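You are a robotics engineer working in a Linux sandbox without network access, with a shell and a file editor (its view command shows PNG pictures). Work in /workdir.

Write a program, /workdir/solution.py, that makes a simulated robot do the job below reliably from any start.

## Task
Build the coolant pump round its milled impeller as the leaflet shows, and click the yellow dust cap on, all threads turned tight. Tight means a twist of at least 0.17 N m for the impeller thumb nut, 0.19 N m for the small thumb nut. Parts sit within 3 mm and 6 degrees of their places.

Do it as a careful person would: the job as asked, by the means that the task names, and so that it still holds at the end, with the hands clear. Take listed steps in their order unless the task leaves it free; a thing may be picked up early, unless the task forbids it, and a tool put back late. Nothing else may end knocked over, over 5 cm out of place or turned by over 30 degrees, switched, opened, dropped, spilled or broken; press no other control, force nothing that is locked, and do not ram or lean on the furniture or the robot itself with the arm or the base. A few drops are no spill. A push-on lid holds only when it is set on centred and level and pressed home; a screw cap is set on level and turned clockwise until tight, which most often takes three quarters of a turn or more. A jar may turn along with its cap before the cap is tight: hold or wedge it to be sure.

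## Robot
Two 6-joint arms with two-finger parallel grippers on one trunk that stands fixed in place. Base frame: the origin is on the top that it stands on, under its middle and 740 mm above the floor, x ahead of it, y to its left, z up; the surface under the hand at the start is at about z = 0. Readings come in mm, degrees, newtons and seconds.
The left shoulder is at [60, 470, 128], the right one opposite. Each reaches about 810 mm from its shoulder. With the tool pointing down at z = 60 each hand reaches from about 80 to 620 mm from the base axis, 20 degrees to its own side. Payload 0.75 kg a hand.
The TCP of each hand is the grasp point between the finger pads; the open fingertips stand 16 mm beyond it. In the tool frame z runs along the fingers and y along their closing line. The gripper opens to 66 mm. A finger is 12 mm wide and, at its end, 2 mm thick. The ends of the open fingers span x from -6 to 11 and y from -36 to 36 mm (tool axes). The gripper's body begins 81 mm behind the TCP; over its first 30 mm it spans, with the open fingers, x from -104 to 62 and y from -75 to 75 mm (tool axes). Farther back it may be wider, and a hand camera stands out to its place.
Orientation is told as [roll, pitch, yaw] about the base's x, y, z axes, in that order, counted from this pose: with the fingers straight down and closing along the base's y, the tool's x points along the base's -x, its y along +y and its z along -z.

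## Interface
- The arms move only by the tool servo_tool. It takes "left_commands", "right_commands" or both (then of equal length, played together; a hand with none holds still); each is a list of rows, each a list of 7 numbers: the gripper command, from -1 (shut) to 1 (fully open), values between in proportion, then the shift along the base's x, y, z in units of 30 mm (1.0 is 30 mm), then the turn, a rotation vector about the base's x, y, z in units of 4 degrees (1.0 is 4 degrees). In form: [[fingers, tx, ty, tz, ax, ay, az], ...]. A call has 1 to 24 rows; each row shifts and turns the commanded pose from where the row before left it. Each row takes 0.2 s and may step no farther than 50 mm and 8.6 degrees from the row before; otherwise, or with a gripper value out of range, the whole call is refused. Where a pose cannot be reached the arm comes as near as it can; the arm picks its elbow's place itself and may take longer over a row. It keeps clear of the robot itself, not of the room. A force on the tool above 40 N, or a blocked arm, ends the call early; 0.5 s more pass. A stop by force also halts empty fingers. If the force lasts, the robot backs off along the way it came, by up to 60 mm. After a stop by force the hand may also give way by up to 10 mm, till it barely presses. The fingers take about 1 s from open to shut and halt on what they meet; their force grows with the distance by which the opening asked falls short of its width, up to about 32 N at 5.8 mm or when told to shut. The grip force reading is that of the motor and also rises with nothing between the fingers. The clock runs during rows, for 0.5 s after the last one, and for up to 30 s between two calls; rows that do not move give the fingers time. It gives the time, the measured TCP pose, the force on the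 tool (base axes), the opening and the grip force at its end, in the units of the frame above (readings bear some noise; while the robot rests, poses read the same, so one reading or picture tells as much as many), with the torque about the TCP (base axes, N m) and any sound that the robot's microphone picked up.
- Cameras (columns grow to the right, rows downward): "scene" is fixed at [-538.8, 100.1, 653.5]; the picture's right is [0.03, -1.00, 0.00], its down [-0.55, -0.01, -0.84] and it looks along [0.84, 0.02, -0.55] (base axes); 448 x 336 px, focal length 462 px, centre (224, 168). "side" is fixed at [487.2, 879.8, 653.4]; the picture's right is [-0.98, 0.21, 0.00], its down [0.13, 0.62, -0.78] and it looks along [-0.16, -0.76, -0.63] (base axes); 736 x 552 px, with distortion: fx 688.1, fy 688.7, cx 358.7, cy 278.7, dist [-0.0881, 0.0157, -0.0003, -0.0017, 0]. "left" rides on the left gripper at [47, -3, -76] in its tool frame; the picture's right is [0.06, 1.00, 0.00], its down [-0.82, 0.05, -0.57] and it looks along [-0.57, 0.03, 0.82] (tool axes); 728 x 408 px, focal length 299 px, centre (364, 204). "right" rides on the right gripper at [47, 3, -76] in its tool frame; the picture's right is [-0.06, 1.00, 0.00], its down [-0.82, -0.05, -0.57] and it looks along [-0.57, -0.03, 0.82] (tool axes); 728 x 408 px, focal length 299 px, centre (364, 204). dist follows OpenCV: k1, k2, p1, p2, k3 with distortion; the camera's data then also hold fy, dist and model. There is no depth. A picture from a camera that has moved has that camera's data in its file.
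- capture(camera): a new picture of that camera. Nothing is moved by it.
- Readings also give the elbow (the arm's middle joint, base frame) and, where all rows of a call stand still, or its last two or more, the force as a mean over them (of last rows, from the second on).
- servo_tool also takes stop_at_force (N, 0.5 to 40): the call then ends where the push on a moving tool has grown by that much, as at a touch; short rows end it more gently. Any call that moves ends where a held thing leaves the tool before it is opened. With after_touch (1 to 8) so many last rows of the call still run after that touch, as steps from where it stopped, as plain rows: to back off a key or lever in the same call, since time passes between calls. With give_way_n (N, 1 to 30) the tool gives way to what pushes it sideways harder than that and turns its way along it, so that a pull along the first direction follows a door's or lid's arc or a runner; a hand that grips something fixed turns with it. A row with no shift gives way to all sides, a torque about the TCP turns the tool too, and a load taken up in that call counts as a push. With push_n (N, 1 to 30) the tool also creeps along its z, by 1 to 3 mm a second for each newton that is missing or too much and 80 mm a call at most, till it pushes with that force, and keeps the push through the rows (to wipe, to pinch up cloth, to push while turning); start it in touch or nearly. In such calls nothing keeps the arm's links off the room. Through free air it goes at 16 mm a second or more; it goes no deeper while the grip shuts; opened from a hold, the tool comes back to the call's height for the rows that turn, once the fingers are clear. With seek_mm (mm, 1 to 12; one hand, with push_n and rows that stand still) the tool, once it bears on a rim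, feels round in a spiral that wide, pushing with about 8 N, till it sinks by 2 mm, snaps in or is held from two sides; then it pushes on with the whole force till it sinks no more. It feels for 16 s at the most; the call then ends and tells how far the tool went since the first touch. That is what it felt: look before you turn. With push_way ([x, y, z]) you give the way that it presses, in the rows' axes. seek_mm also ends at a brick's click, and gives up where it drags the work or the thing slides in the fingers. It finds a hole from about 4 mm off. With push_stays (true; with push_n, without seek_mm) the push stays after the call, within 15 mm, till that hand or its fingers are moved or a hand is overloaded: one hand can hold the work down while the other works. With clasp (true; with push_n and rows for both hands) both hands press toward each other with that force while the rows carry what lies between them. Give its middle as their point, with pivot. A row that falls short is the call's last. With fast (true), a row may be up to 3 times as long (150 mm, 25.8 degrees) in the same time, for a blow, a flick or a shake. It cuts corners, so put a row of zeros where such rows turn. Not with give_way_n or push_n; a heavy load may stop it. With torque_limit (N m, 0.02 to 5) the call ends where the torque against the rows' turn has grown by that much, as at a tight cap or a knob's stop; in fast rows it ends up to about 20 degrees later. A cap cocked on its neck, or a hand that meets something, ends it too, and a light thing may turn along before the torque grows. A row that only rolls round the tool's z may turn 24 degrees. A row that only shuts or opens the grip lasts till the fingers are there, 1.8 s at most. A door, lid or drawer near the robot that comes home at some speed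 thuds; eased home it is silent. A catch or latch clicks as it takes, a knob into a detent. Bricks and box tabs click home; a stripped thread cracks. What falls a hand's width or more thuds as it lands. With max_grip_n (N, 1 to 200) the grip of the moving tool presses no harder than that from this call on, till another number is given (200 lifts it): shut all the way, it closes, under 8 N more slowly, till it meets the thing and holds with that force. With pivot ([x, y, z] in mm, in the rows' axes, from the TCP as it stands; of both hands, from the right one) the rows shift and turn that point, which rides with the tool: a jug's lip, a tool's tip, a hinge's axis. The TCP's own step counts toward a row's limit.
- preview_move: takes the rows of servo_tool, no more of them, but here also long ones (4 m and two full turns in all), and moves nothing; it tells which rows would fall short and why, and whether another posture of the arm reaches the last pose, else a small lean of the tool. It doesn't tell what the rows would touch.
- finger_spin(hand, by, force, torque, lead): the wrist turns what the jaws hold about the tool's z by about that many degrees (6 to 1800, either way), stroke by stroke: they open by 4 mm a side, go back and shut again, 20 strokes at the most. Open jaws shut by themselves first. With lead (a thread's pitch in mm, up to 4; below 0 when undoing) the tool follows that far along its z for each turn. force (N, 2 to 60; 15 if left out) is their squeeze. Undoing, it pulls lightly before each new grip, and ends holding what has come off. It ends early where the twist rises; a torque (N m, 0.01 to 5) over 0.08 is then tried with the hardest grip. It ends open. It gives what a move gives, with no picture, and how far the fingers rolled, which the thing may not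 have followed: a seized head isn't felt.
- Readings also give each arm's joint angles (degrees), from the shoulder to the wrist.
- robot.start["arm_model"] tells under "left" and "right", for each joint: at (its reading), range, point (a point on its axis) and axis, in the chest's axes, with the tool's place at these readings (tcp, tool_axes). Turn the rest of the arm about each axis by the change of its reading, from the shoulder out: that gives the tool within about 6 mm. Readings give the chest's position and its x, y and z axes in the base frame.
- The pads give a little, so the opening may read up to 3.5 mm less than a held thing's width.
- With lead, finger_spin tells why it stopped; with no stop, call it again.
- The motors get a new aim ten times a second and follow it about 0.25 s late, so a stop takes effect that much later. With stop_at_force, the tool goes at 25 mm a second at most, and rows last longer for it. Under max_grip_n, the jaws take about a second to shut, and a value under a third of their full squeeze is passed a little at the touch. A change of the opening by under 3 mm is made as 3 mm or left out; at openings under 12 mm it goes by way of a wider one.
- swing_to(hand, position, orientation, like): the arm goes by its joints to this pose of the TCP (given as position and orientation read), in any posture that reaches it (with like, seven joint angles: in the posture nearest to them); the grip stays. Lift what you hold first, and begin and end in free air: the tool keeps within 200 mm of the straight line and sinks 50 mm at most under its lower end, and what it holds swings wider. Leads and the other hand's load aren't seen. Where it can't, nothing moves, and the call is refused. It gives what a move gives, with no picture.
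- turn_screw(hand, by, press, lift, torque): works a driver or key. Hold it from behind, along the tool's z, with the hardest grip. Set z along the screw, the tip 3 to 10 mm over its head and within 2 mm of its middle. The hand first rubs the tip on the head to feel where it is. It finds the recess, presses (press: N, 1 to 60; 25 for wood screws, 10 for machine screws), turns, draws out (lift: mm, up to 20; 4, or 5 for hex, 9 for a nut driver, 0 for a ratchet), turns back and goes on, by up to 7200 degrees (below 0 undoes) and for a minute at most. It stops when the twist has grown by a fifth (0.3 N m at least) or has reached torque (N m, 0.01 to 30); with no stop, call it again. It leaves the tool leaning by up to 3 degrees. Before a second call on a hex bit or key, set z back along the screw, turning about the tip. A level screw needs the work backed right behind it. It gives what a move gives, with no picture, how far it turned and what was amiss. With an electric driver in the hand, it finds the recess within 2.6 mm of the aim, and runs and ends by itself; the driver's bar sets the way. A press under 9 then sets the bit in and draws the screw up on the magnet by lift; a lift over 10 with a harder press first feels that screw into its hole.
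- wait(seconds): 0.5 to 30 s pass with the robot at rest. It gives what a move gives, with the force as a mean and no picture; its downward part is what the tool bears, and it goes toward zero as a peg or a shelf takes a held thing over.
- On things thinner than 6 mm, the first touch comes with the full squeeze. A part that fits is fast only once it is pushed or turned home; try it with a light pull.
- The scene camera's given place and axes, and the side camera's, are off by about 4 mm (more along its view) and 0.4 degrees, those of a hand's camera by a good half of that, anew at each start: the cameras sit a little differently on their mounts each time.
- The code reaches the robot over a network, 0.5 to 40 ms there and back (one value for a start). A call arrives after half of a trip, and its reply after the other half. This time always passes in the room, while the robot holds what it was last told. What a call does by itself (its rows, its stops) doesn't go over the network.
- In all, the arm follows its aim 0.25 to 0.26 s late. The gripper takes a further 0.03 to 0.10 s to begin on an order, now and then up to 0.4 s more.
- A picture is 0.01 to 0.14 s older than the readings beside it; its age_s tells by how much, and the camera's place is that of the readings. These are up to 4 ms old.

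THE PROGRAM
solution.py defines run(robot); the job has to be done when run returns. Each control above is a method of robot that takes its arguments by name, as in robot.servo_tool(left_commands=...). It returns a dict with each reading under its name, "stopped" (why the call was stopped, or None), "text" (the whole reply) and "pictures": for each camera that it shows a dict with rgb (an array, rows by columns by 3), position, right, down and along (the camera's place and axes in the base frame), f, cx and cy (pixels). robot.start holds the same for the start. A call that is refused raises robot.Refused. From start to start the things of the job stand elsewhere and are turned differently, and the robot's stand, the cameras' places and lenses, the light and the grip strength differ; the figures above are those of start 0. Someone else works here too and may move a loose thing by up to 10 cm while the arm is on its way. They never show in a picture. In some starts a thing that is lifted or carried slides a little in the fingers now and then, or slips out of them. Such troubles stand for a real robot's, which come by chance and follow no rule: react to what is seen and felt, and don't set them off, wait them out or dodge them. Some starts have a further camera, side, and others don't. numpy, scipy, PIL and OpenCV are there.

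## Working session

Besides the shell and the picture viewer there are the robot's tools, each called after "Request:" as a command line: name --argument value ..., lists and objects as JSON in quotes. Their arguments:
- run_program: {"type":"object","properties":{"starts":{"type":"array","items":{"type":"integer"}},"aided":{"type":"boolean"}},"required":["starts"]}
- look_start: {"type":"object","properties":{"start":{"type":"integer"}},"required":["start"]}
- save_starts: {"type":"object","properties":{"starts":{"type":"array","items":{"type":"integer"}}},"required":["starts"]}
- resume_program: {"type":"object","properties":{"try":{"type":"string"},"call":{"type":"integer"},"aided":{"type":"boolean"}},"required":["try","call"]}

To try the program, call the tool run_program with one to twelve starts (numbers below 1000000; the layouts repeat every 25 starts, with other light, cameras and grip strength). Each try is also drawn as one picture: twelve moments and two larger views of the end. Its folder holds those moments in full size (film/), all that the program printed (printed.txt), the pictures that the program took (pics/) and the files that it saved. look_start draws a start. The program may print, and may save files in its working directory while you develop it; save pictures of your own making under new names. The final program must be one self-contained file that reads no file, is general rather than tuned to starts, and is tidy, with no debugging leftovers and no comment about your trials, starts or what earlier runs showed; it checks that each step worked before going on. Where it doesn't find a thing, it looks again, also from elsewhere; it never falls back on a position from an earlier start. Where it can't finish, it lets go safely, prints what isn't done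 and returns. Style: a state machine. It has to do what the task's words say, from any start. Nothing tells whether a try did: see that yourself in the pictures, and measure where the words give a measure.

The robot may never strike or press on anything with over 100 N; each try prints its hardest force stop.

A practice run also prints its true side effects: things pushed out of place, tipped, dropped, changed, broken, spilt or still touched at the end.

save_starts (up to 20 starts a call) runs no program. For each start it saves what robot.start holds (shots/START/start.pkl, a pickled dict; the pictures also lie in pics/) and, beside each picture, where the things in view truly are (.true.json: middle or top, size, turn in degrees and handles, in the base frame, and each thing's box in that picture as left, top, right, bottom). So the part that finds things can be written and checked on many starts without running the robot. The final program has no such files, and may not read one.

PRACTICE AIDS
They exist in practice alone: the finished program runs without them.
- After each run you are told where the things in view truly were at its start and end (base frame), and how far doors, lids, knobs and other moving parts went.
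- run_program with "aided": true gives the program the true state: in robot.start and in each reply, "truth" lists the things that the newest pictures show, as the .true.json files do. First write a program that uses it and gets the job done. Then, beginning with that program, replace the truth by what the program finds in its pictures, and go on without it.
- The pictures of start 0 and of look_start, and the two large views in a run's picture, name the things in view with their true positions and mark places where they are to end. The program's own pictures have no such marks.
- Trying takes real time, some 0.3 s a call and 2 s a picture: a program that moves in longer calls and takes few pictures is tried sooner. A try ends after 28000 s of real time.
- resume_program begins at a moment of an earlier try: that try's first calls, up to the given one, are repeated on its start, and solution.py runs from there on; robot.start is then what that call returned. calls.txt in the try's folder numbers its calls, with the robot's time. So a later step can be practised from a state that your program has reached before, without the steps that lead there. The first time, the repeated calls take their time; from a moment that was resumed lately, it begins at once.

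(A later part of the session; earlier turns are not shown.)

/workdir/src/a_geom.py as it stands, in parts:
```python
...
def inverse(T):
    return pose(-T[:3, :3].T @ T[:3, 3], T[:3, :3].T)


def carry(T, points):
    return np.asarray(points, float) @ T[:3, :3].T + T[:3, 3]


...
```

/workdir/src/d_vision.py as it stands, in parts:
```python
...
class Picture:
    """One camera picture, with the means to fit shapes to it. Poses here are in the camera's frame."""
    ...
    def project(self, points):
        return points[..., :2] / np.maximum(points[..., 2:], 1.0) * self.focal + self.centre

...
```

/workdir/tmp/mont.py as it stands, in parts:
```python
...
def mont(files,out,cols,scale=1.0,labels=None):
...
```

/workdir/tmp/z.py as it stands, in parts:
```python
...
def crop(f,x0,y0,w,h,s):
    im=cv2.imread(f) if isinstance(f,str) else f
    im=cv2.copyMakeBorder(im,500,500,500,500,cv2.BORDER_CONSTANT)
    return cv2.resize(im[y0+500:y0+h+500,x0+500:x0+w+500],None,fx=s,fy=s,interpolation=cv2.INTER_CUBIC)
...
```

```bash
cd /workdir; cat src/d_vision.py; cat dev/lib.py; cat dev/base.py; cat tmp/mont.py tmp/z.py
```

```text
# -------------------------------------------------------------------- vision

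class Picture:
    """One camera picture, with the means to fit shapes to it. Poses here are in the camera's frame."""

    BINS = 8

    def __init__(self, data):
        self.rgb = np.ascontiguousarray(data["rgb"][:, :, :3], np.uint8)
        self.height, self.width = self.rgb.shape[:2]
        self.focal = np.array([data["f"], data.get("fy", data["f"])])
        self.centre = np.array([data["cx"], data["cy"]]) - 0.5
        if data.get("dist") is not None:
            K = np.diag([*self.focal, 1.0])
            K[:2, 2] = self.centre
            self.rgb = cv2.undistort(self.rgb, K, np.array(data["dist"], float))
        axes = np.array([data["right"], data["down"], data["along"]], float).T
        self.told = pose(data["position"], Rotation.from_matrix(axes).as_matrix())
        self.camera = self.told
        self.free = np.ones((self.height, self.width), np.uint8)
        lab = cv2.cvtColor(self.rgb.astype(np.float32) / 255, cv2.COLOR_RGB2Lab)
        self.lab = lab
        self.tone = np.dstack([cv2.GaussianBlur(lab[:, :, 0], (0, 0), 0.5),
                               1.5 * cv2.GaussianBlur(lab[:, :, 1:], (0, 0), 0.8)])
        self._edge_maps = None

    def project(self, points):
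        return points[..., :2] / np.maximum(points[..., 2:], 1.0) * self.focal + self.centre

    def ray(self, pixel):
        return np.r_[(np.asarray(pixel, float) - self.centre) / self.focal, 1.0]

    def on_plane(self, pixel, z):
        """Where the ray of a pixel meets the level plane at height z."""
        ray = self.camera[:3, :3] @ self.ray(pixel)
        return self.camera[:3, 3] + ray * (z - self.camera[2, 3]) / min(ray[2], -1e-3)

    def shows(self, pixels, border=2):
        u, v = np.round(pixels).astype(int).T
        inside = (u >= border) & (v >= border) & (u < self.width - border) & (v < self.height - border)
        return inside & (self.free[np.clip(v, 0, self.height - 1), np.clip(u, 0, self.width - 1)] > 0)

    @staticmethod
    def sample(image, pixels):
        pixels = np.asarray(pixels, np.float32)
        return cv2.remap(image, pixels[..., 0], pixels[..., 1], cv2.INTER_LINEAR, borderMode=cv2.BORDER_REPLICATE)

    def visible_edges(self, shape, T, screens=(), clip=True):
        """Edge points of a shape that nothing hides: their numbers, places, pixels, normals and weights."""
        eye = inverse(T)[:3, 3]
        points, tangents, weights = shape.edges(eye)
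        seen = carry(T, points)
        pixels = self.project(seen)
        keep = (weights > 0) & (seen[:, 2] > 15) & ~shape.hides(points, eye)
        if clip:
            keep &= self.shows(pixels)
        for other, U in screens:
            back = inverse(U)
            keep &= ~other.hides(carry(back, seen), back[:3, 3], margin=1.0)
        along = self.project(seen + 0.1 * tangents @ T[:3, :3].T) - pixels
        along /= np.maximum(norm(along, axis=1, keepdims=True), 1e-9)
        normals = np.c_[-along[:, 1], along[:, 0]]
        return np.flatnonzero(keep), points[keep], pixels[keep], normals[keep], weights[keep]

    def find_edges(self, pixels, normals, reach):
        """Along each normal, the offset, strength and brightness step of the likeliest edge."""
        steps = np.arange(-np.ceil(reach) - 1, np.ceil(reach) + 1.01, 0.5)
        line = pixels[:, None] + normals[:, None] * steps[None, :, None]
        side = np.c_[normals[:, 1], -normals[:, 0]][:, None]
        profile = sum(self.sample(self.tone, line + k * side) for k in (-0.8, 0, 0.8)) / 3
        change = profile[:, 2:] - profile[:, :-2]
        slope = norm(change, axis=2)
        before, middle, after = slope[:, :-2], slope[:, 1:-1], slope[:, 2:]
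        worth = middle * ((middle >= before) & (middle >= after)) * np.exp(-0.5 * (steps[2:-2] / reach) ** 2)
        rows, best = np.arange(len(pixels)), worth.argmax(1)
        before, middle, after = before[rows, best], middle[rows, best], after[rows, best]
        offset = steps[2:-2][best] + 0.25 * np.clip((after - before) / np.maximum(2 * middle - before - after, 1e-6), -1, 1)
        strength = np.where(worth[rows, best] > 0, middle, 0)
        return offset, strength, change[rows, best + 1, 0] / np.maximum(middle, 1e-6)

    def fit(self, shape, T, spread, reaches=(4, 2.5, 1.5, 1.5), screens=(), prior=None):
        """Moves a shape from T till its edges lie on the picture's.

        spread is how far it may lie from prior: three shifts and three turns in its own axes.
        """
        prior = T if prior is None else prior
        stiffness = np.diag(1 / np.r_[spread, 0.25] ** 2)
        glow, result = 0.0, Fit(T, 0.0, 0, stiffness[:6, :6])
        for reach in reaches:
            _, points, pixels, normals, weights = self.visible_edges(shape, T, screens)
            if len(points) < 8:
                return Fit(T, 0.0, 0, stiffness[:6, :6])
            offset, strength, brighter = self.find_edges(pixels, normals, reach)
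            found = pixels + normals * offset[:, None]
            trust = weights * strength ** 2 / (strength ** 2 + 3.0 ** 2)
            for scale in (reach / 2, reach / 3, reach / 4):
                seen = carry(T, points)
                now = self.project(seen)
                miss = ((found - now) * normals).sum(1) + glow * brighter
                pull = np.c_[normals * self.focal, -((now - self.centre) * normals).sum(1)] / seen[:, 2:] @ T[:3, :3]
                J = np.c_[pull, np.cross(points, pull) * np.pi / 180, -brighter]
                w = trust / (1 + (miss / scale) ** 2) ** 2 / 0.5 ** 2
                H = J.T @ (J * w[:, None]) + stiffness
                step = np.linalg.solve(H, J.T @ (w * miss) - stiffness @ np.r_[step_between(prior, T), glow])
                T, glow = nudge(T, step), glow + step[6]
            hit = trust * np.exp(-0.5 * (miss / 0.7) ** 2)
            result = Fit(T, hit.sum() / weights.sum(), weights.sum(), np.linalg.inv(np.linalg.inv(H)[:6, :6]))
        return result

    def edge_maps(self):
        """For each direction, how much of an edge runs that way at or near each pixel."""
        if self._edge_maps is None:
            gx, gy = (cv2.Sobel(self.tone, cv2.CV_32F, *d, scale=1 / 8) for d in ((1, 0), (0, 1)))
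            xx, xy, yy = (gx * gx).sum(2), (gx * gy).sum(2), (gy * gy).sum(2)
            maps = []
            for a in np.arange(self.BINS) * np.pi / self.BINS:
                c, s = np.float32(np.cos(a)), np.float32(np.sin(a))
                across = np.maximum(c * c * xx + 2 * c * s * xy + s * s * yy, 0)
                clean = np.maximum(across - 3 * (xx + yy - across), 0)
                maps.append(cv2.GaussianBlur(clean / (clean + 3.0 ** 2), (0, 0), 1.0))
            maps = np.array(maps)
            self._edge_maps = np.where(self.free > 0, maps, np.float32(0.15))
        return self._edge_maps

    def slide(self, shape, T, reach, screens=()):
        """Slides a shape in its own x-y plane, by up to reach pixels, to where most edges agree."""
        _, points, pixels, normals, weights = self.visible_edges(shape, T, screens, clip=False)
        if len(points) < 8:
            return 0.0, T
        maps = self.edge_maps()
        bins = np.round(np.arctan2(normals[:, 1], normals[:, 0]) / np.pi * self.BINS).astype(int) % self.BINS
        reach = int(reach)
        total = np.full((2 * reach + 1, 2 * reach + 1), 0.15 * weights.sum(), np.float32)
        for (u, v), k, weight in zip(np.round(pixels).astype(int) - reach, bins, weights):
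            u0, v0, u1, v1 = max(u, 0), max(v, 0), min(u + 2 * reach + 1, self.width), min(v + 2 * reach + 1, self.height)
            if u1 > u0 and v1 > v0:
                total[v0 - v:v1 - v, u0 - u:u1 - u] += weight * (maps[k, v0:v1, u0:u1] - 0.15)
        dv, du = np.unravel_index(total.argmax(), total.shape)
        inside = self.shows(pixels, 0)
        middle = carry(T, points[inside].mean(0) if inside.any() else points.mean(0))
        ray = self.ray(self.project(middle) + (du - reach, dv - reach))
        facing = ray @ T[:3, 2]
        if facing * (middle @ T[:3, 2]) <= 1e-3:
            return 0.0, T
        return float(total.max() / weights.sum()), shifted(T, ray * (middle @ T[:3, 2]) / facing - middle)

    def search(self, shape, T, spread, reach, turns=(0,), screens=(), tries=3):
        """The best fit of a shape that lies up to reach pixels from T, turned by one of turns."""
        starts = sorted((self.slide(shape, T @ pose(axes=rot_z(turn)), reach, screens) for turn in turns),
                        key=lambda start: -start[0])
        return max((self.fit(shape, U, spread, screens=screens) for _, U in starts[:tries]), key=lambda f: f.worth)


class Fit:
    """A fitted pose, the share and the number of edge points that bear it out, and its sureness."""

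    def __init__(self, T, share, count, information):
        self.T, self.share, self.count, self.information = T, share, count, information
        self.worth = share * count / (count + 15)


import sys,glob,pickle,json,time
sys.path.insert(0,'/workdir/tmp')
for _f in sorted(glob.glob('/workdir/src/*.py')): exec(compile(open(_f).read(),_f,'exec'))
np.set_printoptions(suppress=True,precision=2,linewidth=190)
from mont import mont
def overlay(pic,items,s=2,box=None,gam=1.):
    im=cv2.resize(pic.rgb[:,:,::-1],None,fx=s,fy=s,interpolation=cv2.INTER_CUBIC)
    if gam!=1: im=cv2.convertScaleAbs((im/255.)**gam*255)
    for it in items:
        sh,T=it[:2]; scr=it[2] if len(it)>2 else ()
        _,P,uv,n,w=pic.visible_edges(sh,T,scr)
        if not len(uv): continue
        off,st,br=pic.find_edges(uv,n,1.5)
        for p,o,t in zip(uv,off,st):
            cv2.circle(im,tuple(int(x) for x in np.round(((p+.5)*s-.5)*16)),int(16*max(1,s/3)),(0,255,0) if abs(o)<.8 and t>3 else (0,0,255),-1,cv2.LINE_AA,4)
    if box: im=im[int(box[1]*s):int(box[3]*s),int(box[0]*s):int(box[2]*s)]
    return im
def read_pose(r,h): return pose(r[h+'_position'],Rotation.from_euler('xyz',r[h+'_orientation'],degrees=True).as_matrix()@DOWN)
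def shape_fit(make,par,free,views,rounds=6,reach=(3,2,1.5,1.5,1.5,1.5),spread=(30,30,30,8,8,8),sig=2.,verbose=True):
    """views: list of [pic,T,extra]; joint GN over shape params and poses"""
    par=dict(par); p0=dict(par)
    for it in range(rounds):
        A=np.eye(len(free))/sig**2; bb=np.array([(p0[k]-par[k])/sig**2 for k in free]); sc=[]
        for v in views:
            pic=v[0]; ex=v[2:] ; sh=make(par,*ex)
            f=pic.fit(sh,v[1],spread,reaches=(reach[min(it,len(reach)-1)],)); v[1]=T=f.T; sc.append(f.share)
            idx,P,uv,n,w=pic.visible_edges(sh,T); r=reach[min(it,len(reach)-1)]
            if len(idx)<8: continue
            off,st,br=pic.find_edges(uv,n,r); eye=inverse(T)[:3,3]
            Js=[]
            for k in free:
                P2=make({**par,k:par[k]+.01},*ex).edges(eye)[0][idx]; Js.append(((pic.project(carry(T,P2))-uv)*n).sum(1)/.01)
            Jp=[((pic.project(carry(nudge(T,np.eye(6)[i]*.01),P))-uv)*n).sum(1)/.01 for i in range(6)]+[-br]
            Js=np.array(Js).T; Jp=np.array(Jp).T
            W=w*st**2/(st**2+9)/(1+(off/(r/2.5))**2)**2/.25
            Hp=Jp.T@(Jp*W[:,None])+np.diag(1/np.r_[spread,.25]**2); C=Js.T@(Jp*W[:,None]); Hi=np.linalg.inv(Hp)
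            A+=Js.T@(Js*W[:,None])-C@Hi@C.T; bb+=Js.T@(W*off)-C@Hi@(Jp.T@(W*off))
        d=np.linalg.solve(A,bb)
        for k,x in zip(free,d): par[k]+=x
    if verbose:
        sd=np.sqrt(np.diag(np.linalg.inv(A)))
        print('share',np.round(sc,2)); print(', '.join(f'{k}={par[k]:.2f}±{s:.2f}' for k,s in zip(free,sd)))
    return par
import numpy as np, cv2, pickle, os, time
from scipy.spatial.transform import Rotation as Rot
R0=np.diag([-1.,1,-1])
def ori2R(o): return Rot.from_euler('xyz',o,degrees=True).as_matrix()@R0
def R2ori(R): return Rot.from_matrix(R@R0).as_euler('xyz',degrees=True)
class Bot:
    def __init__(s,robot):
        s.r=robot; s.last=robot.start; s.g={'left':1.,'right':1.}; s.log=[]
        s.cmd={h:(np.array(s.last[h+'_position'])+[0,0,5],ori2R([0,0,0])) for h in s.g}
    def pose(s,h): return np.array(s.last[h+'_position']),ori2R(s.last[h+'_orientation'])
    def note(s,tag,r):
        if 'left_position' in r: s.last=r
        s.log.append((tag,{k:v for k,v in r.items()}))
        return r
    def show(s,h,tag=''):
        r=s.last
        print(tag,h,'t',r['time'],'err',(s.pose(h)[0]-s.cmd[h][0]).round(1),Rot.from_matrix(s.pose(h)[1]@s.cmd[h][1].T).as_rotvec(degrees=True).round(1),r[h+'_position'],r[h+'_orientation'],'F',r[h+'_ft_force'],'T',r[h+'_wrist_torque'],'w',r[h+'_width'],r[h+'_grasp_force'],r.get('stopped'))
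    def servo(s,h,rows,**k):
        p,R=s.cmd[h]
        for x in rows:
            p=p+np.array(x[1:4])*30; R=Rot.from_rotvec(np.array(x[4:7])*4,degrees=True).as_matrix()@R
        s.cmd[h]=(p,R)
        r=s.r.servo_tool(**{h+'_commands':[list(map(float,x)) for x in rows]},**k)
        r['cmd']=dict(s.cmd); r['rows']=rows; r['hand']=h
        return s.note('servo',r)
    def move(s,h,p,R=None,step=30,g=None,**k):
        p0,Ra=s.cmd[h]
        if R is None: R=Ra
        if g is not None: s.g[h]=g
        d=np.array(p)-p0; w=Rot.from_matrix(R@Ra.T).as_rotvec(degrees=True)
        n=int(max(1,np.ceil(np.linalg.norm(d)/step),np.ceil(np.linalg.norm(w)/8)))
        rows=[[s.g[h],*(d/n/30),*(w/n/4)]]*n
        while rows:
            r=s.servo(h,rows[:24],**k); rows=rows[24:]
            if r['stopped']: break
        return r
    def cap(s,c):
        r=s.r.capture(camera=c); s.log.append(('cap',dict(r,last=s.last if 0 else {k:v for k,v in s.last.items() if k not in('pictures',)}))); return r
    def dump(s,n='log.pkl'):
        pickle.dump(s.log,open(n,'wb'))
J6=[0,1,3,4,5,6]
class Kin:
    def __init__(s,start,h):
        m=start['arm_model'][h]; c=np.array([0,0,128.])
        s.q0=np.array(m['at'])[J6]; s.pt=np.array(m['point'])[J6]+c; a=np.array(m['axis'])[J6]; s.ax=a/np.linalg.norm(a,axis=1)[:,None]
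        s.p0=np.array(m['tcp'])+c; s.R0=Rot.from_matrix(np.array(m['tool_axes']).T).as_matrix(); s.rng=np.array(m['range'])[J6]
    def fk(s,q,jac=False):
        R=np.eye(3); t=np.zeros(3); A=[];P=[]
        for i in range(6):
            A.append(R@s.ax[i]); P.append(R@s.pt[i]+t)
            r=cv2.Rodrigues(s.ax[i]*np.radians(q[i]-s.q0[i]))[0]
            t=t+R@(s.pt[i]-r@s.pt[i]); R=R@r
        p=R@s.p0+t; R=R@s.R0
        if not jac: return p,R
        A=np.array(A);P=np.array(P)
        return p,R,np.r_[np.cross(A,p-P).T*np.pi/180,A.T],A,P
    def ik(s,p,R,q):
        q=np.array(q,float)
        for _ in range(50):
            a,B,J,_,_=s.fk(q,True); e=np.r_[p-a,Rot.from_matrix(R@B.T).as_rotvec(degrees=True)]
            if np.abs(e).max()<1e-4: break
            d=np.linalg.solve(J.T@J+1e-4*np.eye(6),J.T@e); q+=d*min(1,15/np.abs(d).max())
        return q
import sys,cv2,numpy as np,glob,os
def mont(files,out,cols,scale=1.0,labels=None):
    ims=[cv2.imread(f) if isinstance(f,str) else f for f in files]
    h=max(i.shape[0] for i in ims); w=max(i.shape[1] for i in ims)
    rows=(len(ims)+cols-1)//cols
    M=np.zeros((rows*h,cols*w,3),np.uint8)
    for k,i in enumerate(ims):
        i=i.copy()
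        l=labels[k] if labels else (files[k][-28:] if isinstance(files[k],str) else str(k))
        cv2.putText(i,l,(3,12),cv2.FONT_HERSHEY_SIMPLEX,0.45,(0,0,255),1)
        M[k//cols*h:k//cols*h+i.shape[0],k%cols*w:k%cols*w+i.shape[1]]=i
    if scale!=1: M=cv2.resize(M,None,fx=scale,fy=scale,interpolation=cv2.INTER_AREA if scale<1 else cv2.INTER_CUBIC)
    cv2.imwrite(out,M)
if __name__=='__main__':
    mont(sys.argv[4:],sys.argv[1],int(sys.argv[2]),float(sys.argv[3]))
import cv2,sys,numpy as np
sys.path.insert(0,'/workdir/tmp')
from mont import mont
def crop(f,x0,y0,w,h,s):
    im=cv2.imread(f) if isinstance(f,str) else f
    im=cv2.copyMakeBorder(im,500,500,500,500,cv2.BORDER_CONSTANT)
    return cv2.resize(im[y0+500:y0+h+500,x0+500:x0+w+500],None,fx=s,fy=s,interpolation=cv2.INTER_CUBIC)
def grid(f,x0,y0,w,h,s,step=20):
    im=crop(f,x0,y0,w,h,s)
    for x in range((x0//step+1)*step,x0+w,step):
        X=int((x-x0+.5)*s); cv2.line(im,(X,0),(X,8),(0,0,255),1); cv2.putText(im,str(x),(X-12,20),0,.35,(255,0,0),1)
        for y in range((y0//step+1)*step,y0+h,step):
            cv2.circle(im,(X,int((y-y0+.5)*s)),1,(0,0,255),-1)
    for y in range((y0//step+1)*step,y0+h,step):
        Y=int((y-y0+.5)*s); cv2.putText(im,str(y),(2,Y+4),0,.35,(255,0,0),1)
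    return im
```

View /workdir/start0/pics/000_side.png

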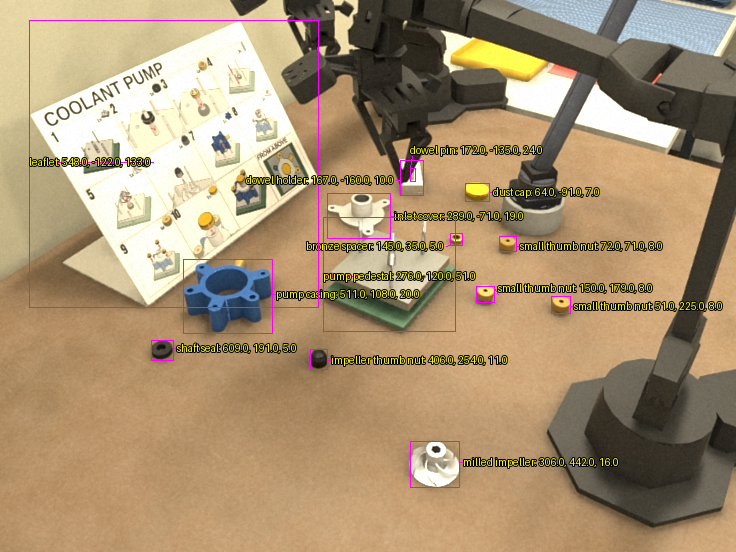

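```bash
cd /workdir; ls runs/004_start0/pics | tr '\n' ' '; python3 -c "
import pickle
L=pickle.load(open('runs/004_start0/log.pkl','rb'))
for t,r in L:
    if t=='cap':
        print(list(r.keys()), list(r['pictures'].keys()), {k:v for k,v in list(r['pictures'].values())[0].items() if k!='rgb'}); print(r.get('truth')); break
"; cat shots/0/pics/000_side.true.json | head -c 3000
```

```text
000_left.json 000_left.png 000_right.json 000_right.png 000_scene.json 000_scene.png 000_side.json 000_side.png 003_left.json 003_left.png 006_left.json 006_left.png 008_left.json 008_left.png 010_left.json 010_left.png 012_left.json 012_left.png 015_left.json 015_left.png 017_left.json 017_left.png 020_left.json 020_left.png 022_left.json 022_left.png 024_left.json 024_left.png 027_left.json 027_left.png 029_left.json 029_left.png 031_left.json 031_left.png 036_left.json 036_left.png 039_left.json 039_left.png 041_left.json 041_left.png 046_left.json 046_left.png 048_left.json 048_left.png 051_left.json 051_left.png 056_left.json 056_left.png 058_left.json 058_left.png 060_left.json 060_left.png 065_left.json 065_left.png 067_left.json 067_left.png 069_left.json 069_left.png 074_left.json 074_left.png 077_left.json 077_left.png 079_left.json 079_left.png 084_left.json 084_left.png 086_left.json 086_left.png 088_left.json 088_left.png 095_right.json 095_right.png 097_right.json 097_right.png 099_right.json 099_right.png 104_right.json 104_right.png 106_right.json 106_right.png 109_right.json 109_right.png 113_right.json 113_right.png 116_right.json 116_right.png 118_right.json 118_right.png ['stopped', 'text', 'taken', 'truth', 'pictures', 'last'] ['left'] {'position': array([249. , 120.4, 231.1]), 'right': array([-0.0533,  0.9985, -0.0139]), 'down': array([0.8123, 0.0515, 0.5809]),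 'along': array([ 0.5808,  0.0197, -0.8138]), 'f': 298.8, 'cx': 364.0, 'cy': 204.0, 'age_s': 0.043}
[{'name': 'shaft seal', 'centre': [609.0, 191.0, 5.0], 'size': [28.0, 28.0, 9.0], 'yaw': 0.0, 'tilt': 0, 'foot_top_z': [0.0, 9.0]}, {'name': 'bronze spacer', 'centre': [145.0, 35.0, 5.0], 'size': [21.0, 21.0, 9.0], 'yaw': -26.0, 'tilt': 0, 'foot_top_z': [0.0, 9.0]}, {'name': 'milled impeller', 'centre': [306.0, 442.0, 16.0], 'size': [56.0, 56.0, 31.0], 'yaw': -29.0, 'tilt': 0, 'foot_top_z': [0.0, 31.0]}, {'name': 'dowel pin', 'centre': [172.0, -135.0, 24.0], 'size': [8.0, 8.0, 40.0], 'yaw': -101.0, 'tilt': 0, 'foot_top_z': [4.0, 44.0]}, {'name': 'dowel pin', 'centre': [162.0, -184.0, 24.0], 'size': [8.0, 8.0, 40.0], 'yaw': -101.0, 'tilt': 0, 'foot_top_z': [4.0, 44.0]}, {'name': 'pump casing', 'centre': [511.0, 108.0, 20.0], 'size': [115.0, 124.0, 40.0], 'yaw': -141.0, 'tilt': 0, 'foot_top_z': [0.0, 40.0]}, {'name': 'inlet cover', 'centre': [289.0, -71.0, 19.0], 'size': [111.0, 100.0, 38.0], 'yaw': -121.0, 'tilt': 0, 'foot_top_z': [0.0, 38.0]}, {'name': 'impeller thumb nut', 'centre': [406.0, 254.0, 11.0], 'size': [22.0, 22.0, 21.0], 'yaw': -31.0, 'tilt': 0, 'foot_top_z': [0.0, 21.0]}, {'name': 'dust cap', 'centre': [64.0, -91.0, 7.0], 'size': [41.0, 41.0, 13.0], 'yaw': 64.0, 'tilt': 0, 'foot_top_z': [0.0, 13.0]}, {'name': 'small thumb nut', 'centre': [72.0, 71.0, 8.0], 'size': [25.0, 25.0, 16.0], 'yaw': 156.0, 'tilt': 0, 'foot_top_z': [0.0, 16.0]}, {'name': 'small thumb nut', 'centre': [150.0, 179.0, 8.0], 'size': [25.0, 25.0, 16.0], 'yaw': -86.0, 'tilt': 0, 'foot_top_z': [0.0, 16.0]}, {'name': 'small thumb nut', 'centre': [51.0, 225.0, 8.0], 'size': [25.0, 25.0, 16.0], 'yaw': 68.0, 'tilt': 0, 'foot_top_z': [0.0, 16.0]}, {'name': 'pump pedestal', 'centre': [276.0, 120.0, 51.0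], 'size': [160.0, 136.0, 101.0], 'yaw': -135.0, 'tilt': 0, 'foot_top_z': [0.0, 101.0]}, {'name': 'dowel holder', 'centre': [167.0, -160.0, 10.0], 'size': [90.0, 36.0, 20.0], 'yaw': -101.0, 'tilt': 0, 'foot_top_z': [0.0, 20.0]}, {'name': 'leaflet', 'centre': [548.0, -122.0, 133.0], 'size': [420.0, 193.0, 265.0], 'yaw': -135.0, 'tilt': 0, 'foot_top_z': [0.0, 265.0]}]
{"time_s": 0.0, "things": [{"name": "shaft seal", "centre": [609.0, 191.0, 5.0], "size": [28.0, 28.0, 9.0], "yaw": 0.0, "tilt": 0, "foot_top_z": [0.0, 9.0], "box": [151, 340, 173, 360]}, {"name": "bronze spacer", "centre": [145.0, 35.0, 5.0], "size": [21.0, 21.0, 9.0], "yaw": -26.0, "tilt": 0, "foot_top_z": [0.0, 9.0], "box": [450, 233, 462, 245]}, {"name": "milled impeller", "centre": [306.0, 442.0, 16.0], "size": [56.0, 56.0, 31.0], "yaw": -29.0, "tilt": 0, "foot_top_z": [0.0, 31.0], "box": [410, 441, 459, 487]}, {"name": "dowel pin", "centre": [172.0, -135.0, 24.0], "size": [8.0, 8.0, 40.0], "yaw": -101.0, "tilt": 0, "foot_top_z": [4.0, 44.0], "box": [410, 168, 415, 181]}, {"name": "dowel pin", "centre": [162.0, -184.0, 24.0], "size": [8.0, 8.0, 40.0], "yaw": -101.0, "tilt": 0, "foot_top_z": [4.0, 44.0]}, {"name": "pump casing", "centre": [511.0, 108.0, 20.0], "size": [115.0, 124.0, 40.0], "yaw": -141.0, "tilt": 0, "foot_top_z": [0.0, 40.0], "box": [183, 259, 272, 333]}, {"name": "inlet cover", "centre": [289.0, -71.0, 19.0], "size": [111.0, 100.0, 38.0], "yaw": -121.0, "tilt": 0, "foot_top_z": [0.0, 38.0], "box": [327, 193, 390, 238]}, {"name": "impeller thumb nut", "centre": [406.0, 254.0, 11.0], "size": [22.0, 22.0, 21.0], "yaw": -31.0, "tilt": 0, "foot_top_z": [0.0, 21.0], "box": [310, 349, 327, 369]}, {"name": "dust cap", "centre": [64.0, -91.0, 7.0], "size": [41.0, 41.0, 13.0], "yaw": 64.0, "tilt": 0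, "foot_top_z": [0.0, 13.0], "box": [465, 183, 489, 201]}, {"name": "small thumb nut", "centre": [72.0, 71.0, 8.0], "size": [25.0, 25.0, 16.0], "yaw": 156.0, "tilt": 0, "foot_top_z": [0.0, 16.0], "box": [499, 236, 516, 251]}, {"name": "small thumb nut", "centre": [150.0, 179.0, 8.0], "size": [25.0, 25.0, 16.0], "yaw": -86.0, "tilt": 0, "foot_top_z": [0.0, 16.0], "box": [476, 286, 494, 302]}, {"name": "small thumb nut", "centre": [51.0, 225.0, 8.0], "size": [25.0, 25.0, 16.0], "yaw": 68.0, "tilt": 0, "foot_top_z": [0.0, 16.0], "box": [551, 296, 570, 313]}, {"name": "pump pedestal", "centre": [276.0, 120.0, 51.0], "size": [160.0, 136.0, 101.0], "yaw": -135.0, "tilt": 0, "foot_top_z": [0.0, 101.0], "box": [323, 217, 455, 331]}, {"name": "leaflet", "centre": [548.0, -122.0, 133.0], "size": [420.0, 193.0, 265.0], "yaw": -135.0, "tilt": 0, "foot_top_z": [0.0, 265.0], "box": [29, 20, 318, 307]}, {"name": "dowel holder", "centre": [167.0, -160.0, 10.0], "size": [90.0, 36.0, 20.0], "yaw": -101.0, "tilt": 0, "foot_top_z": [0.0, 20.0], "box": [400, 160, 423, 195]}]}
```

```bash
cd /workdir; P=runs/004_start0/pics; python3 tmp/mont.py tmp/a.png 3 0.9 $P/003_left.png $P/006_left.png $P/008_left.png $P/010_left.png $P/012_left.png $P/015_left.png $P/017_left.png $P/020_left.png $P/022_left.png $P/024_left.png $P/027_left.png $P/031_left.png
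```

```text
(no output)
```

View /workdir/tmp/a.png

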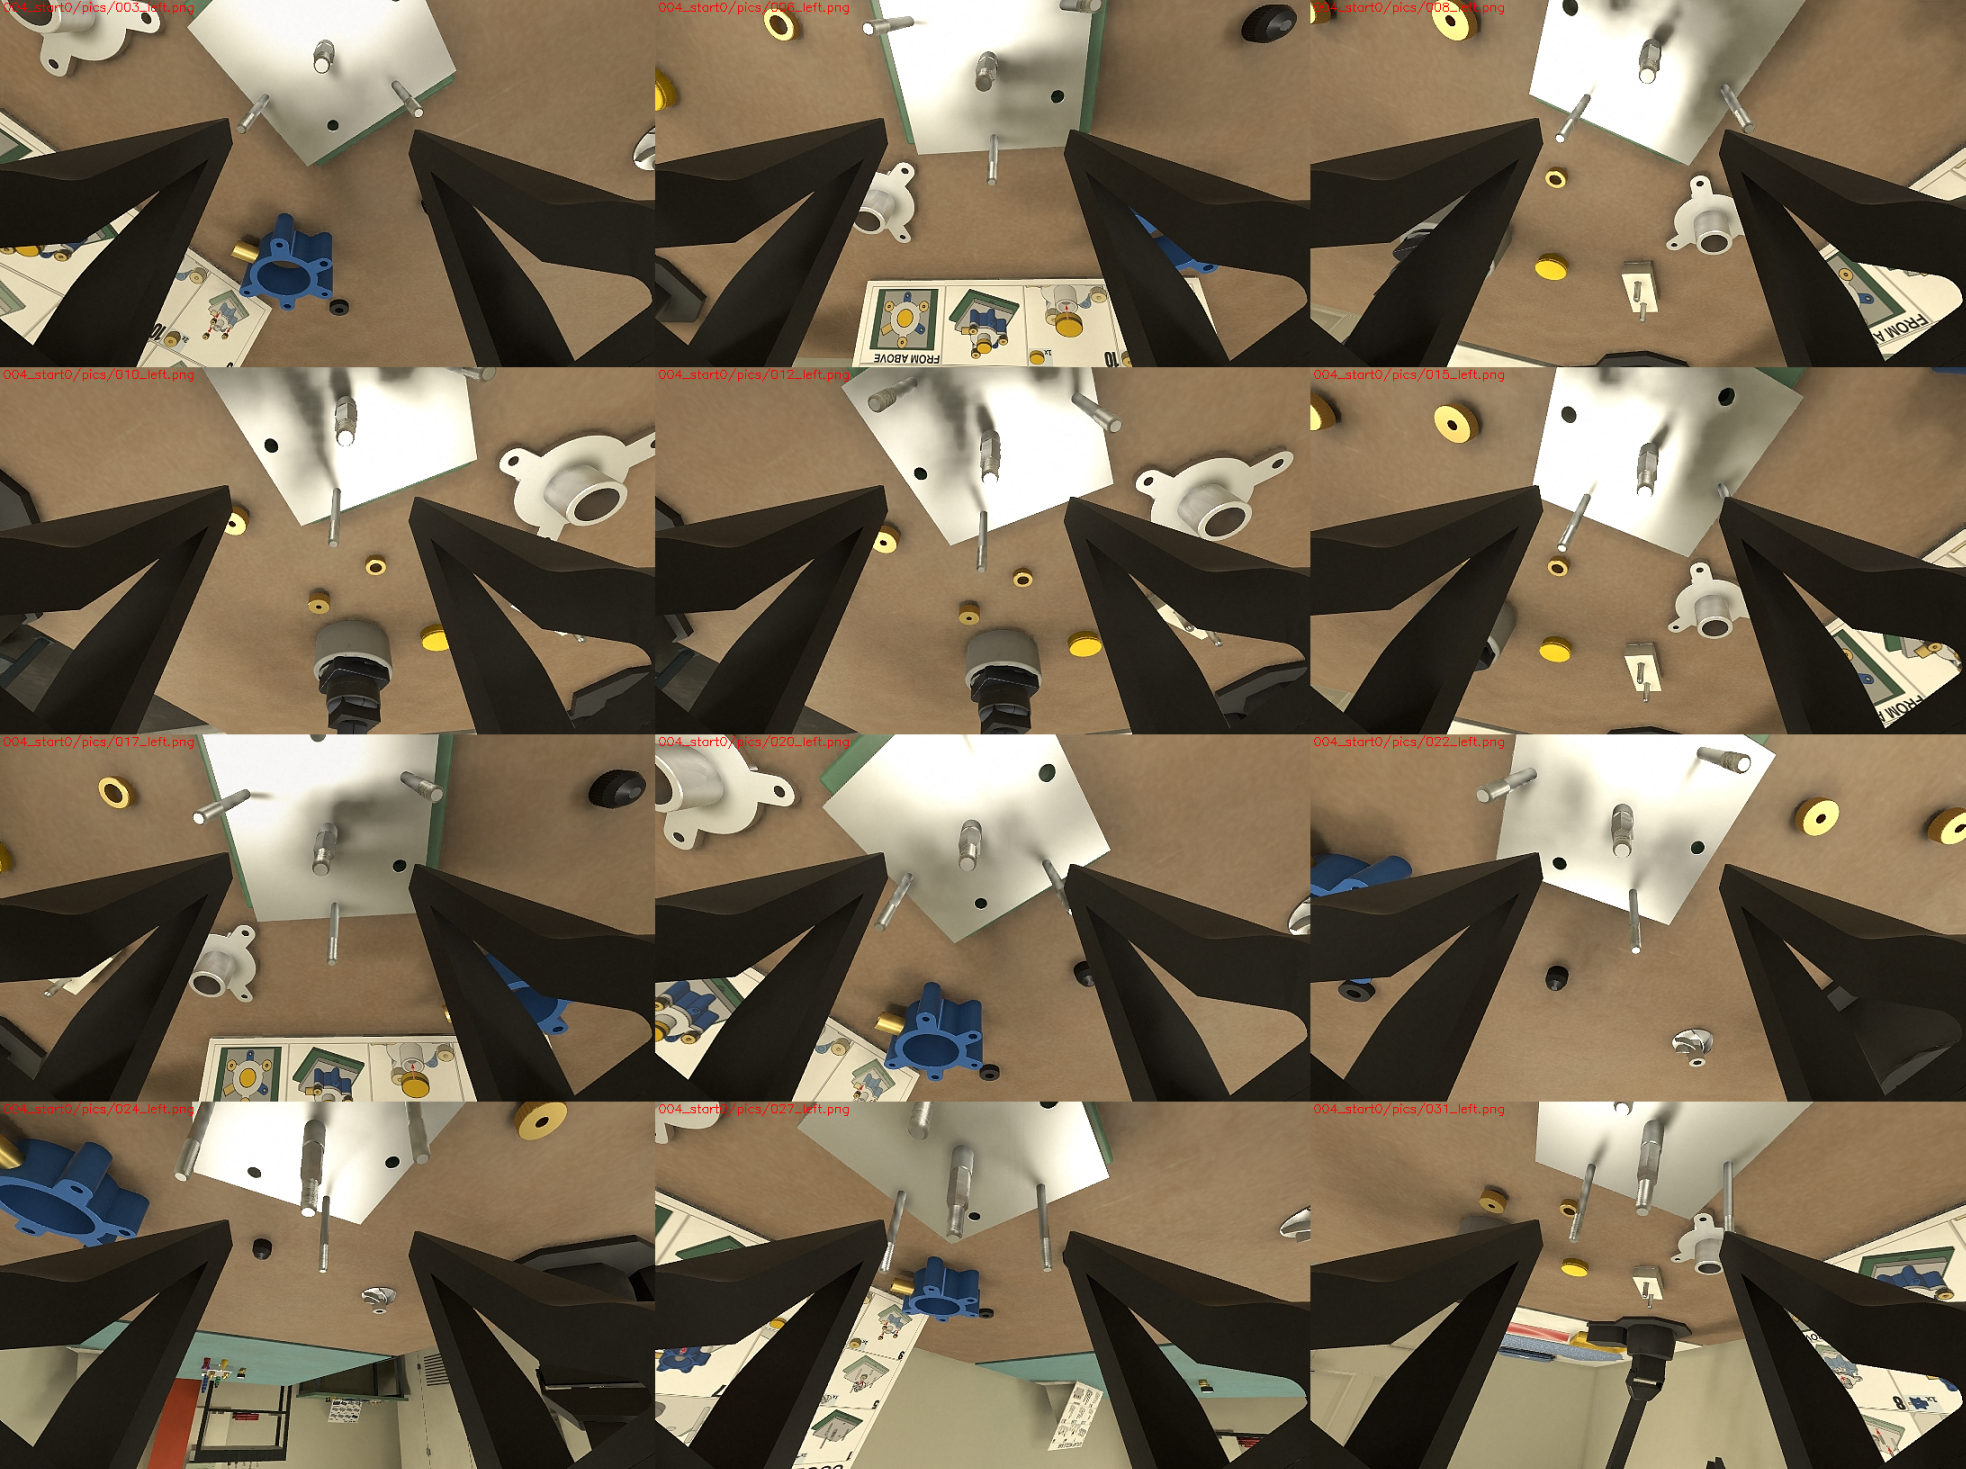

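```bash
cd /workdir; cat > tmp/t1.py <<'E'
exec(open('dev/lib.py').read())
from z import crop
L=pickle.load(open('runs/004_start0/log.pkl','rb'))
caps=[r for t,r in L if t=='cap']
truth=caps[0]['truth']
def crops(name,k,size,S):
    out=[]
    for i,r in enumerate(caps):
        d=list(r['pictures'].values())[0]; p=Picture(d)
        for t in truth:
            if t['name']!=name: continue
            x=carry(inverse(p.camera),t['centre']); uv=p.project(x)
            if x[2]>0 and 0<uv[0]<728 and 0<uv[1]<408: out.append((x[2],i,uv,p))
    out.sort(key=lambda a:a[0]); ims=[];lab=[]
    for z,i,uv,p in out[:k]:
        w=int(size*299/z); im=crop(p.rgb[:,:,::-1].copy(),int(uv[0]-w/2),int(uv[1]-w/2),w,w,S/w); ims.append(cv2.resize(im,(S,S))); lab.append(f'{i} z={z:.0f}')
    return ims,lab
I=[];B=[]
for n,s in(('pump casing',190),('inlet cover',170),('milled impeller',110)):
    a,b=crops(n,4,s,480); I+=a;B+=b
mont(I,'tmp/a.png',4,1,B)
I=[];B=[]
for n,s in(('shaft seal',70),('bronze spacer',70),('impeller thumb nut',70),('small thumb nut',70),('dust cap',90),('dowel holder',150)):
    a,b=crops(n,3,s,320); I+=a;B+=b
mont(I,'tmp/b.png',6,1,B)
E
python3 tmp/t1.py
```

```text
(no output)
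```

View /workdir/tmp/a.png

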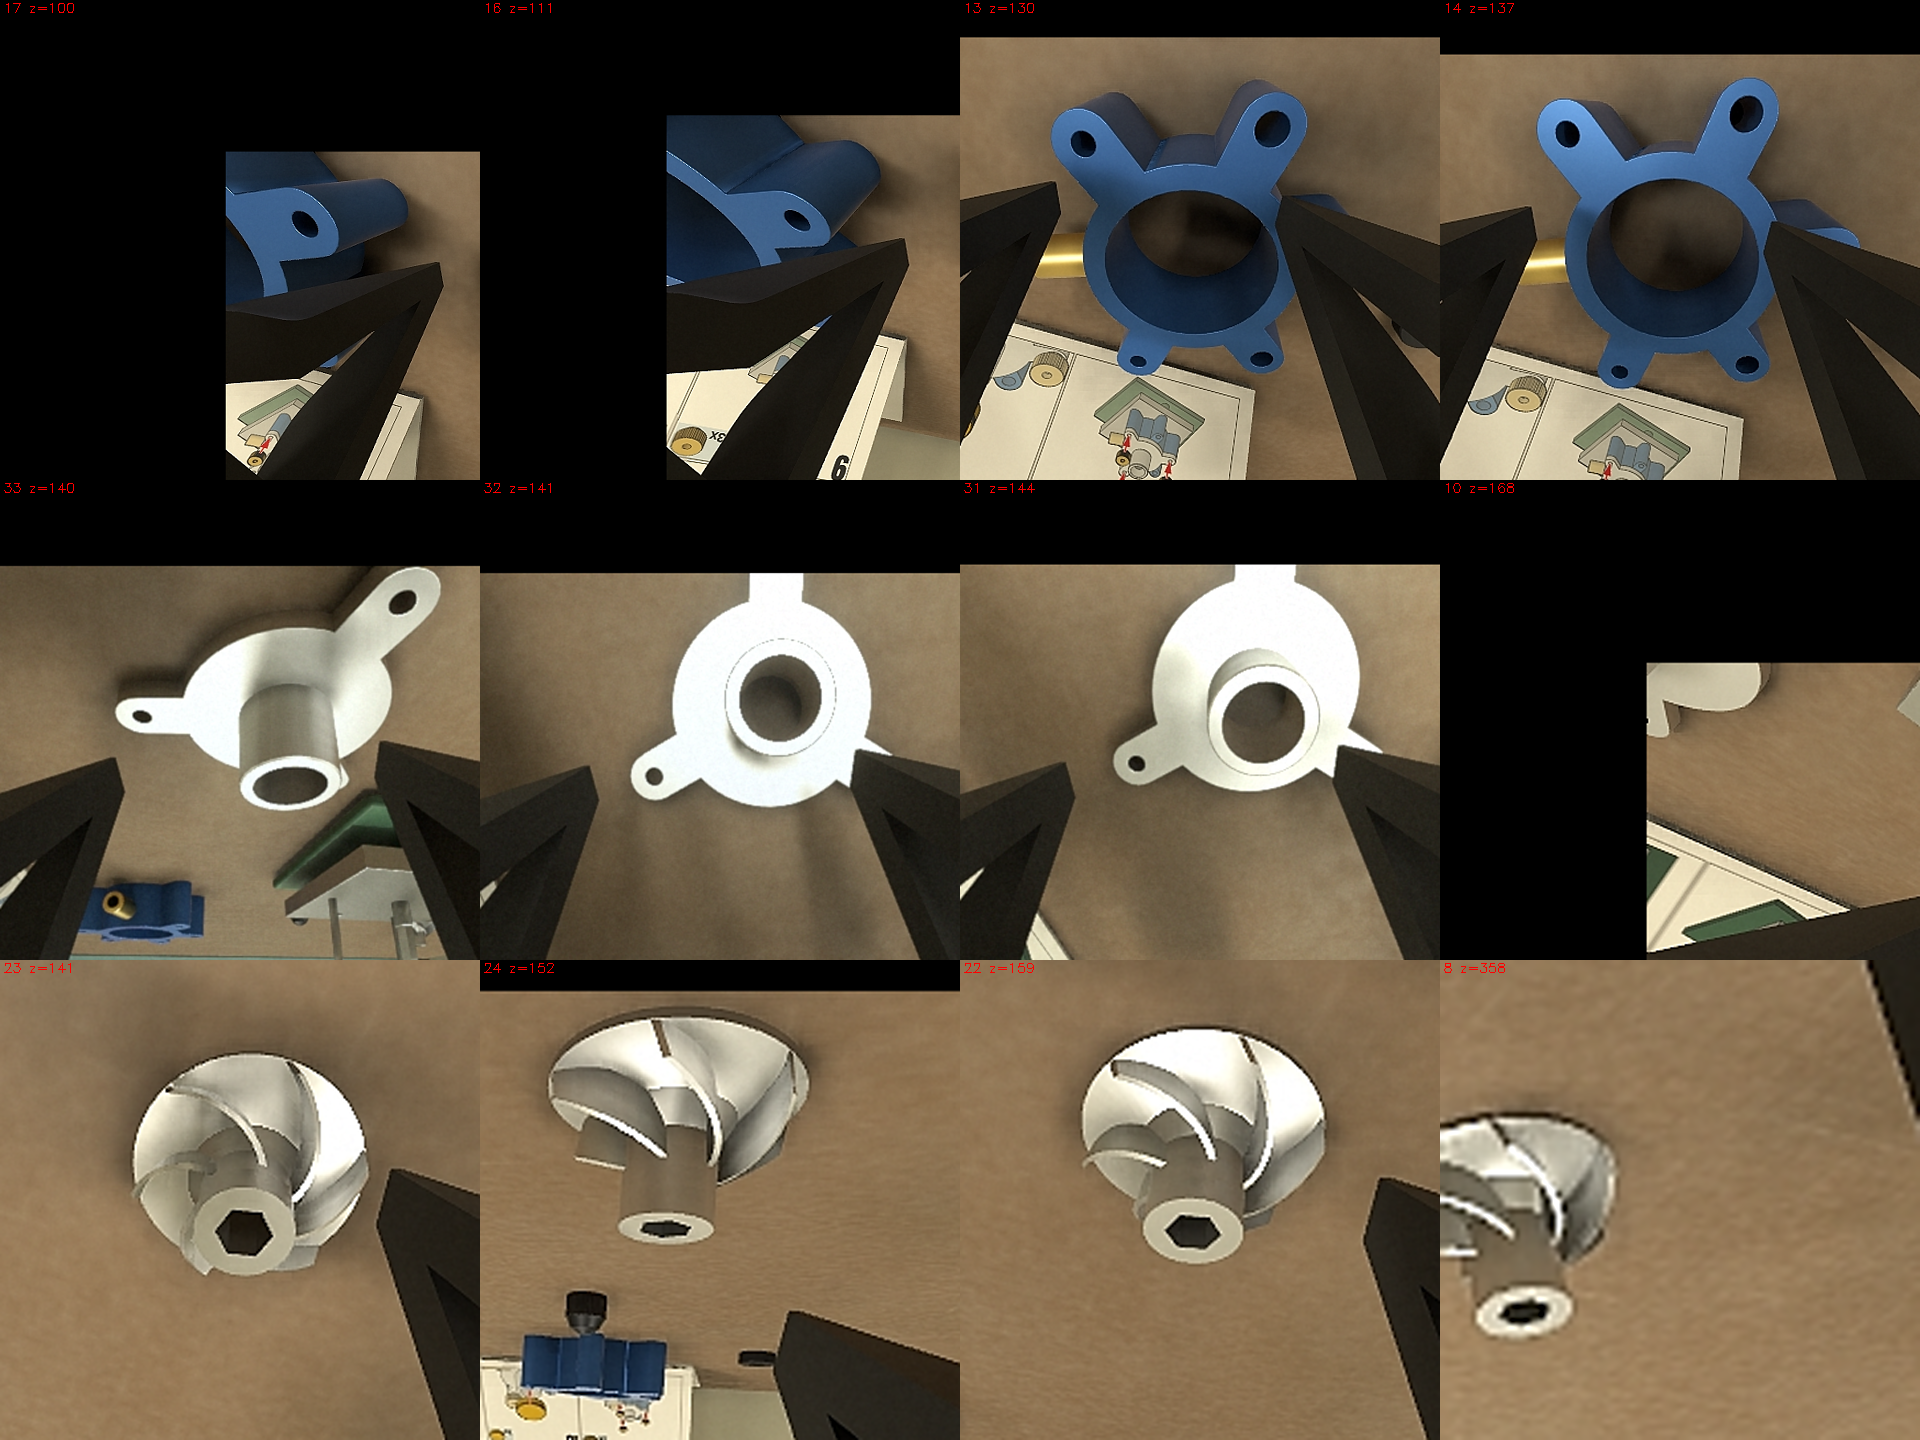

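View /workdir/tmp/b.png

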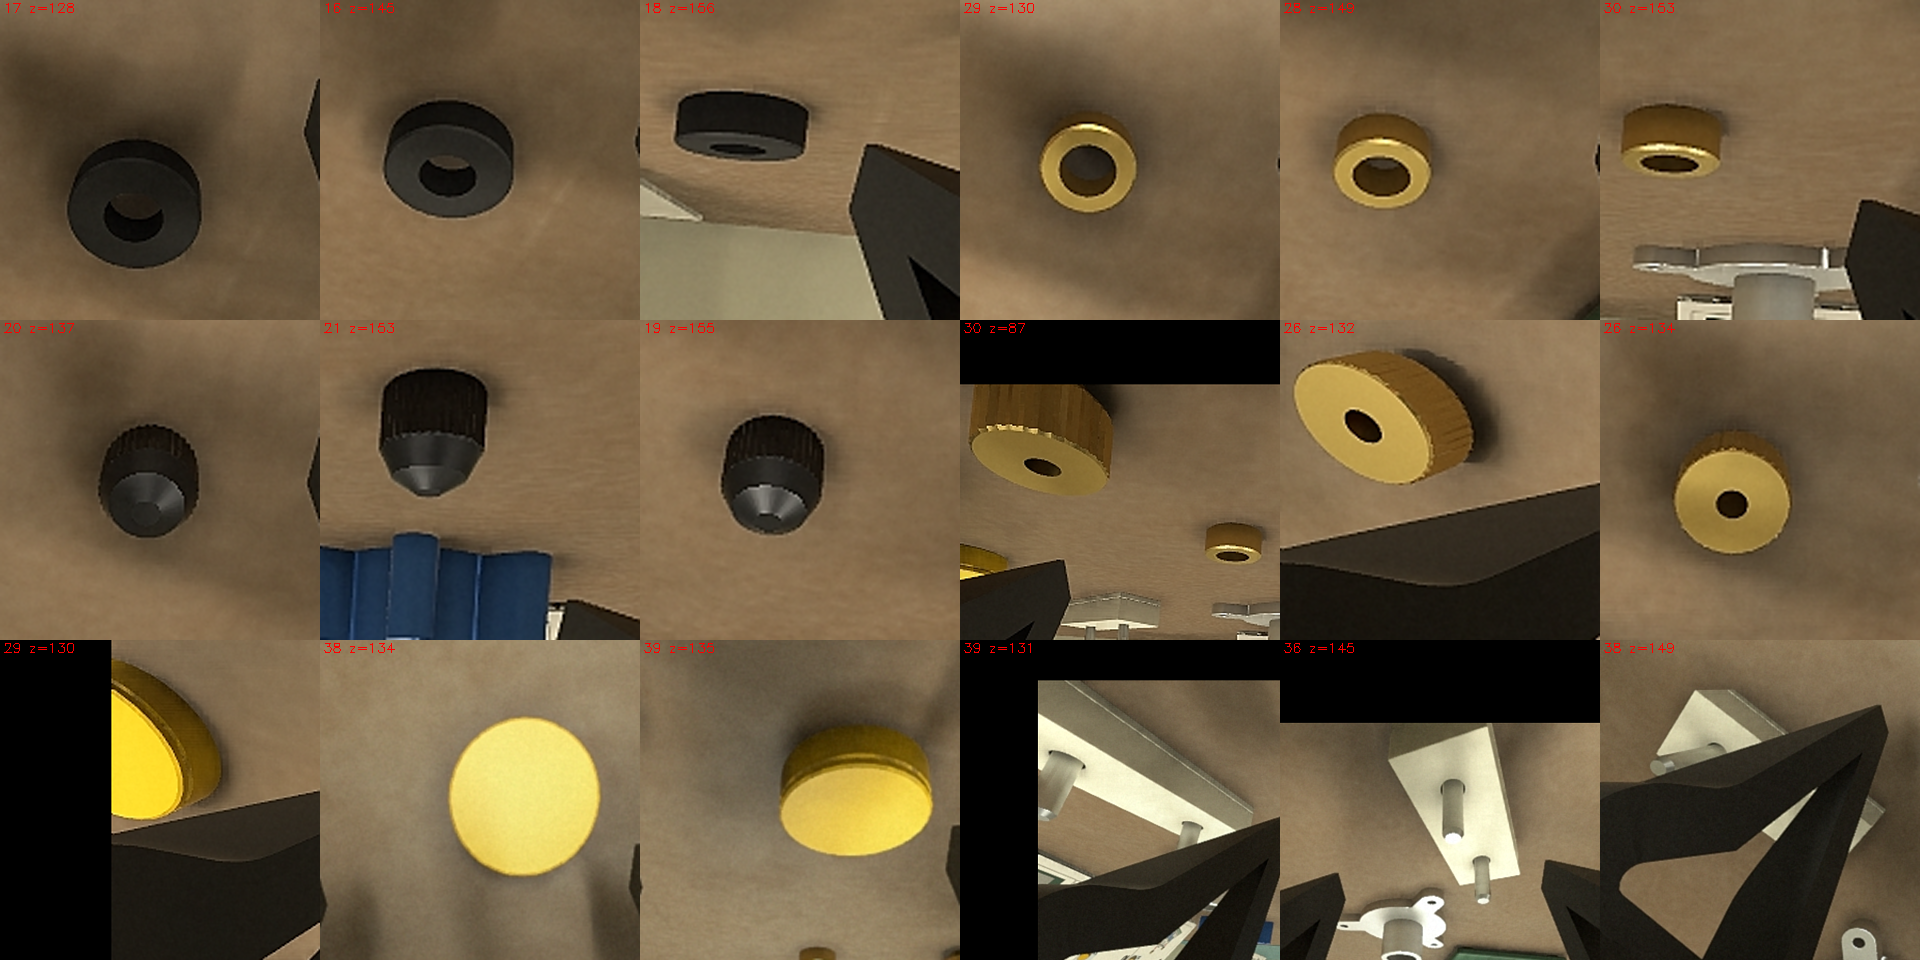

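```bash
cd /workdir; cat > tmp/t2.py <<'E'
exec(open('dev/lib.py').read())
from z import crop
L=pickle.load(open('runs/006_start4/log.pkl','rb'))
caps=[r for t,r in L if t=='cap']
ims=[list(r['pictures'].values())[0]['rgb'][:,:,::-1].copy() for r in caps]
print(len(ims))
mont(ims[:32:2],'tmp/a.png',4,0.67)
ims=[crop('runs/004_start0/pics/024_left.png',180,0,330,200,3),crop('runs/004_start0/pics/027_left.png',180,0,330,200,3),crop('runs/004_start0/pics/099_right.png',380,180,330,200,3),crop('runs/004_start0/pics/031_left.png',220,0,330,200,3)]
mont(ims,'tmp/b.png',2,1)
E
python3 tmp/t2.py
```

```text
32
```

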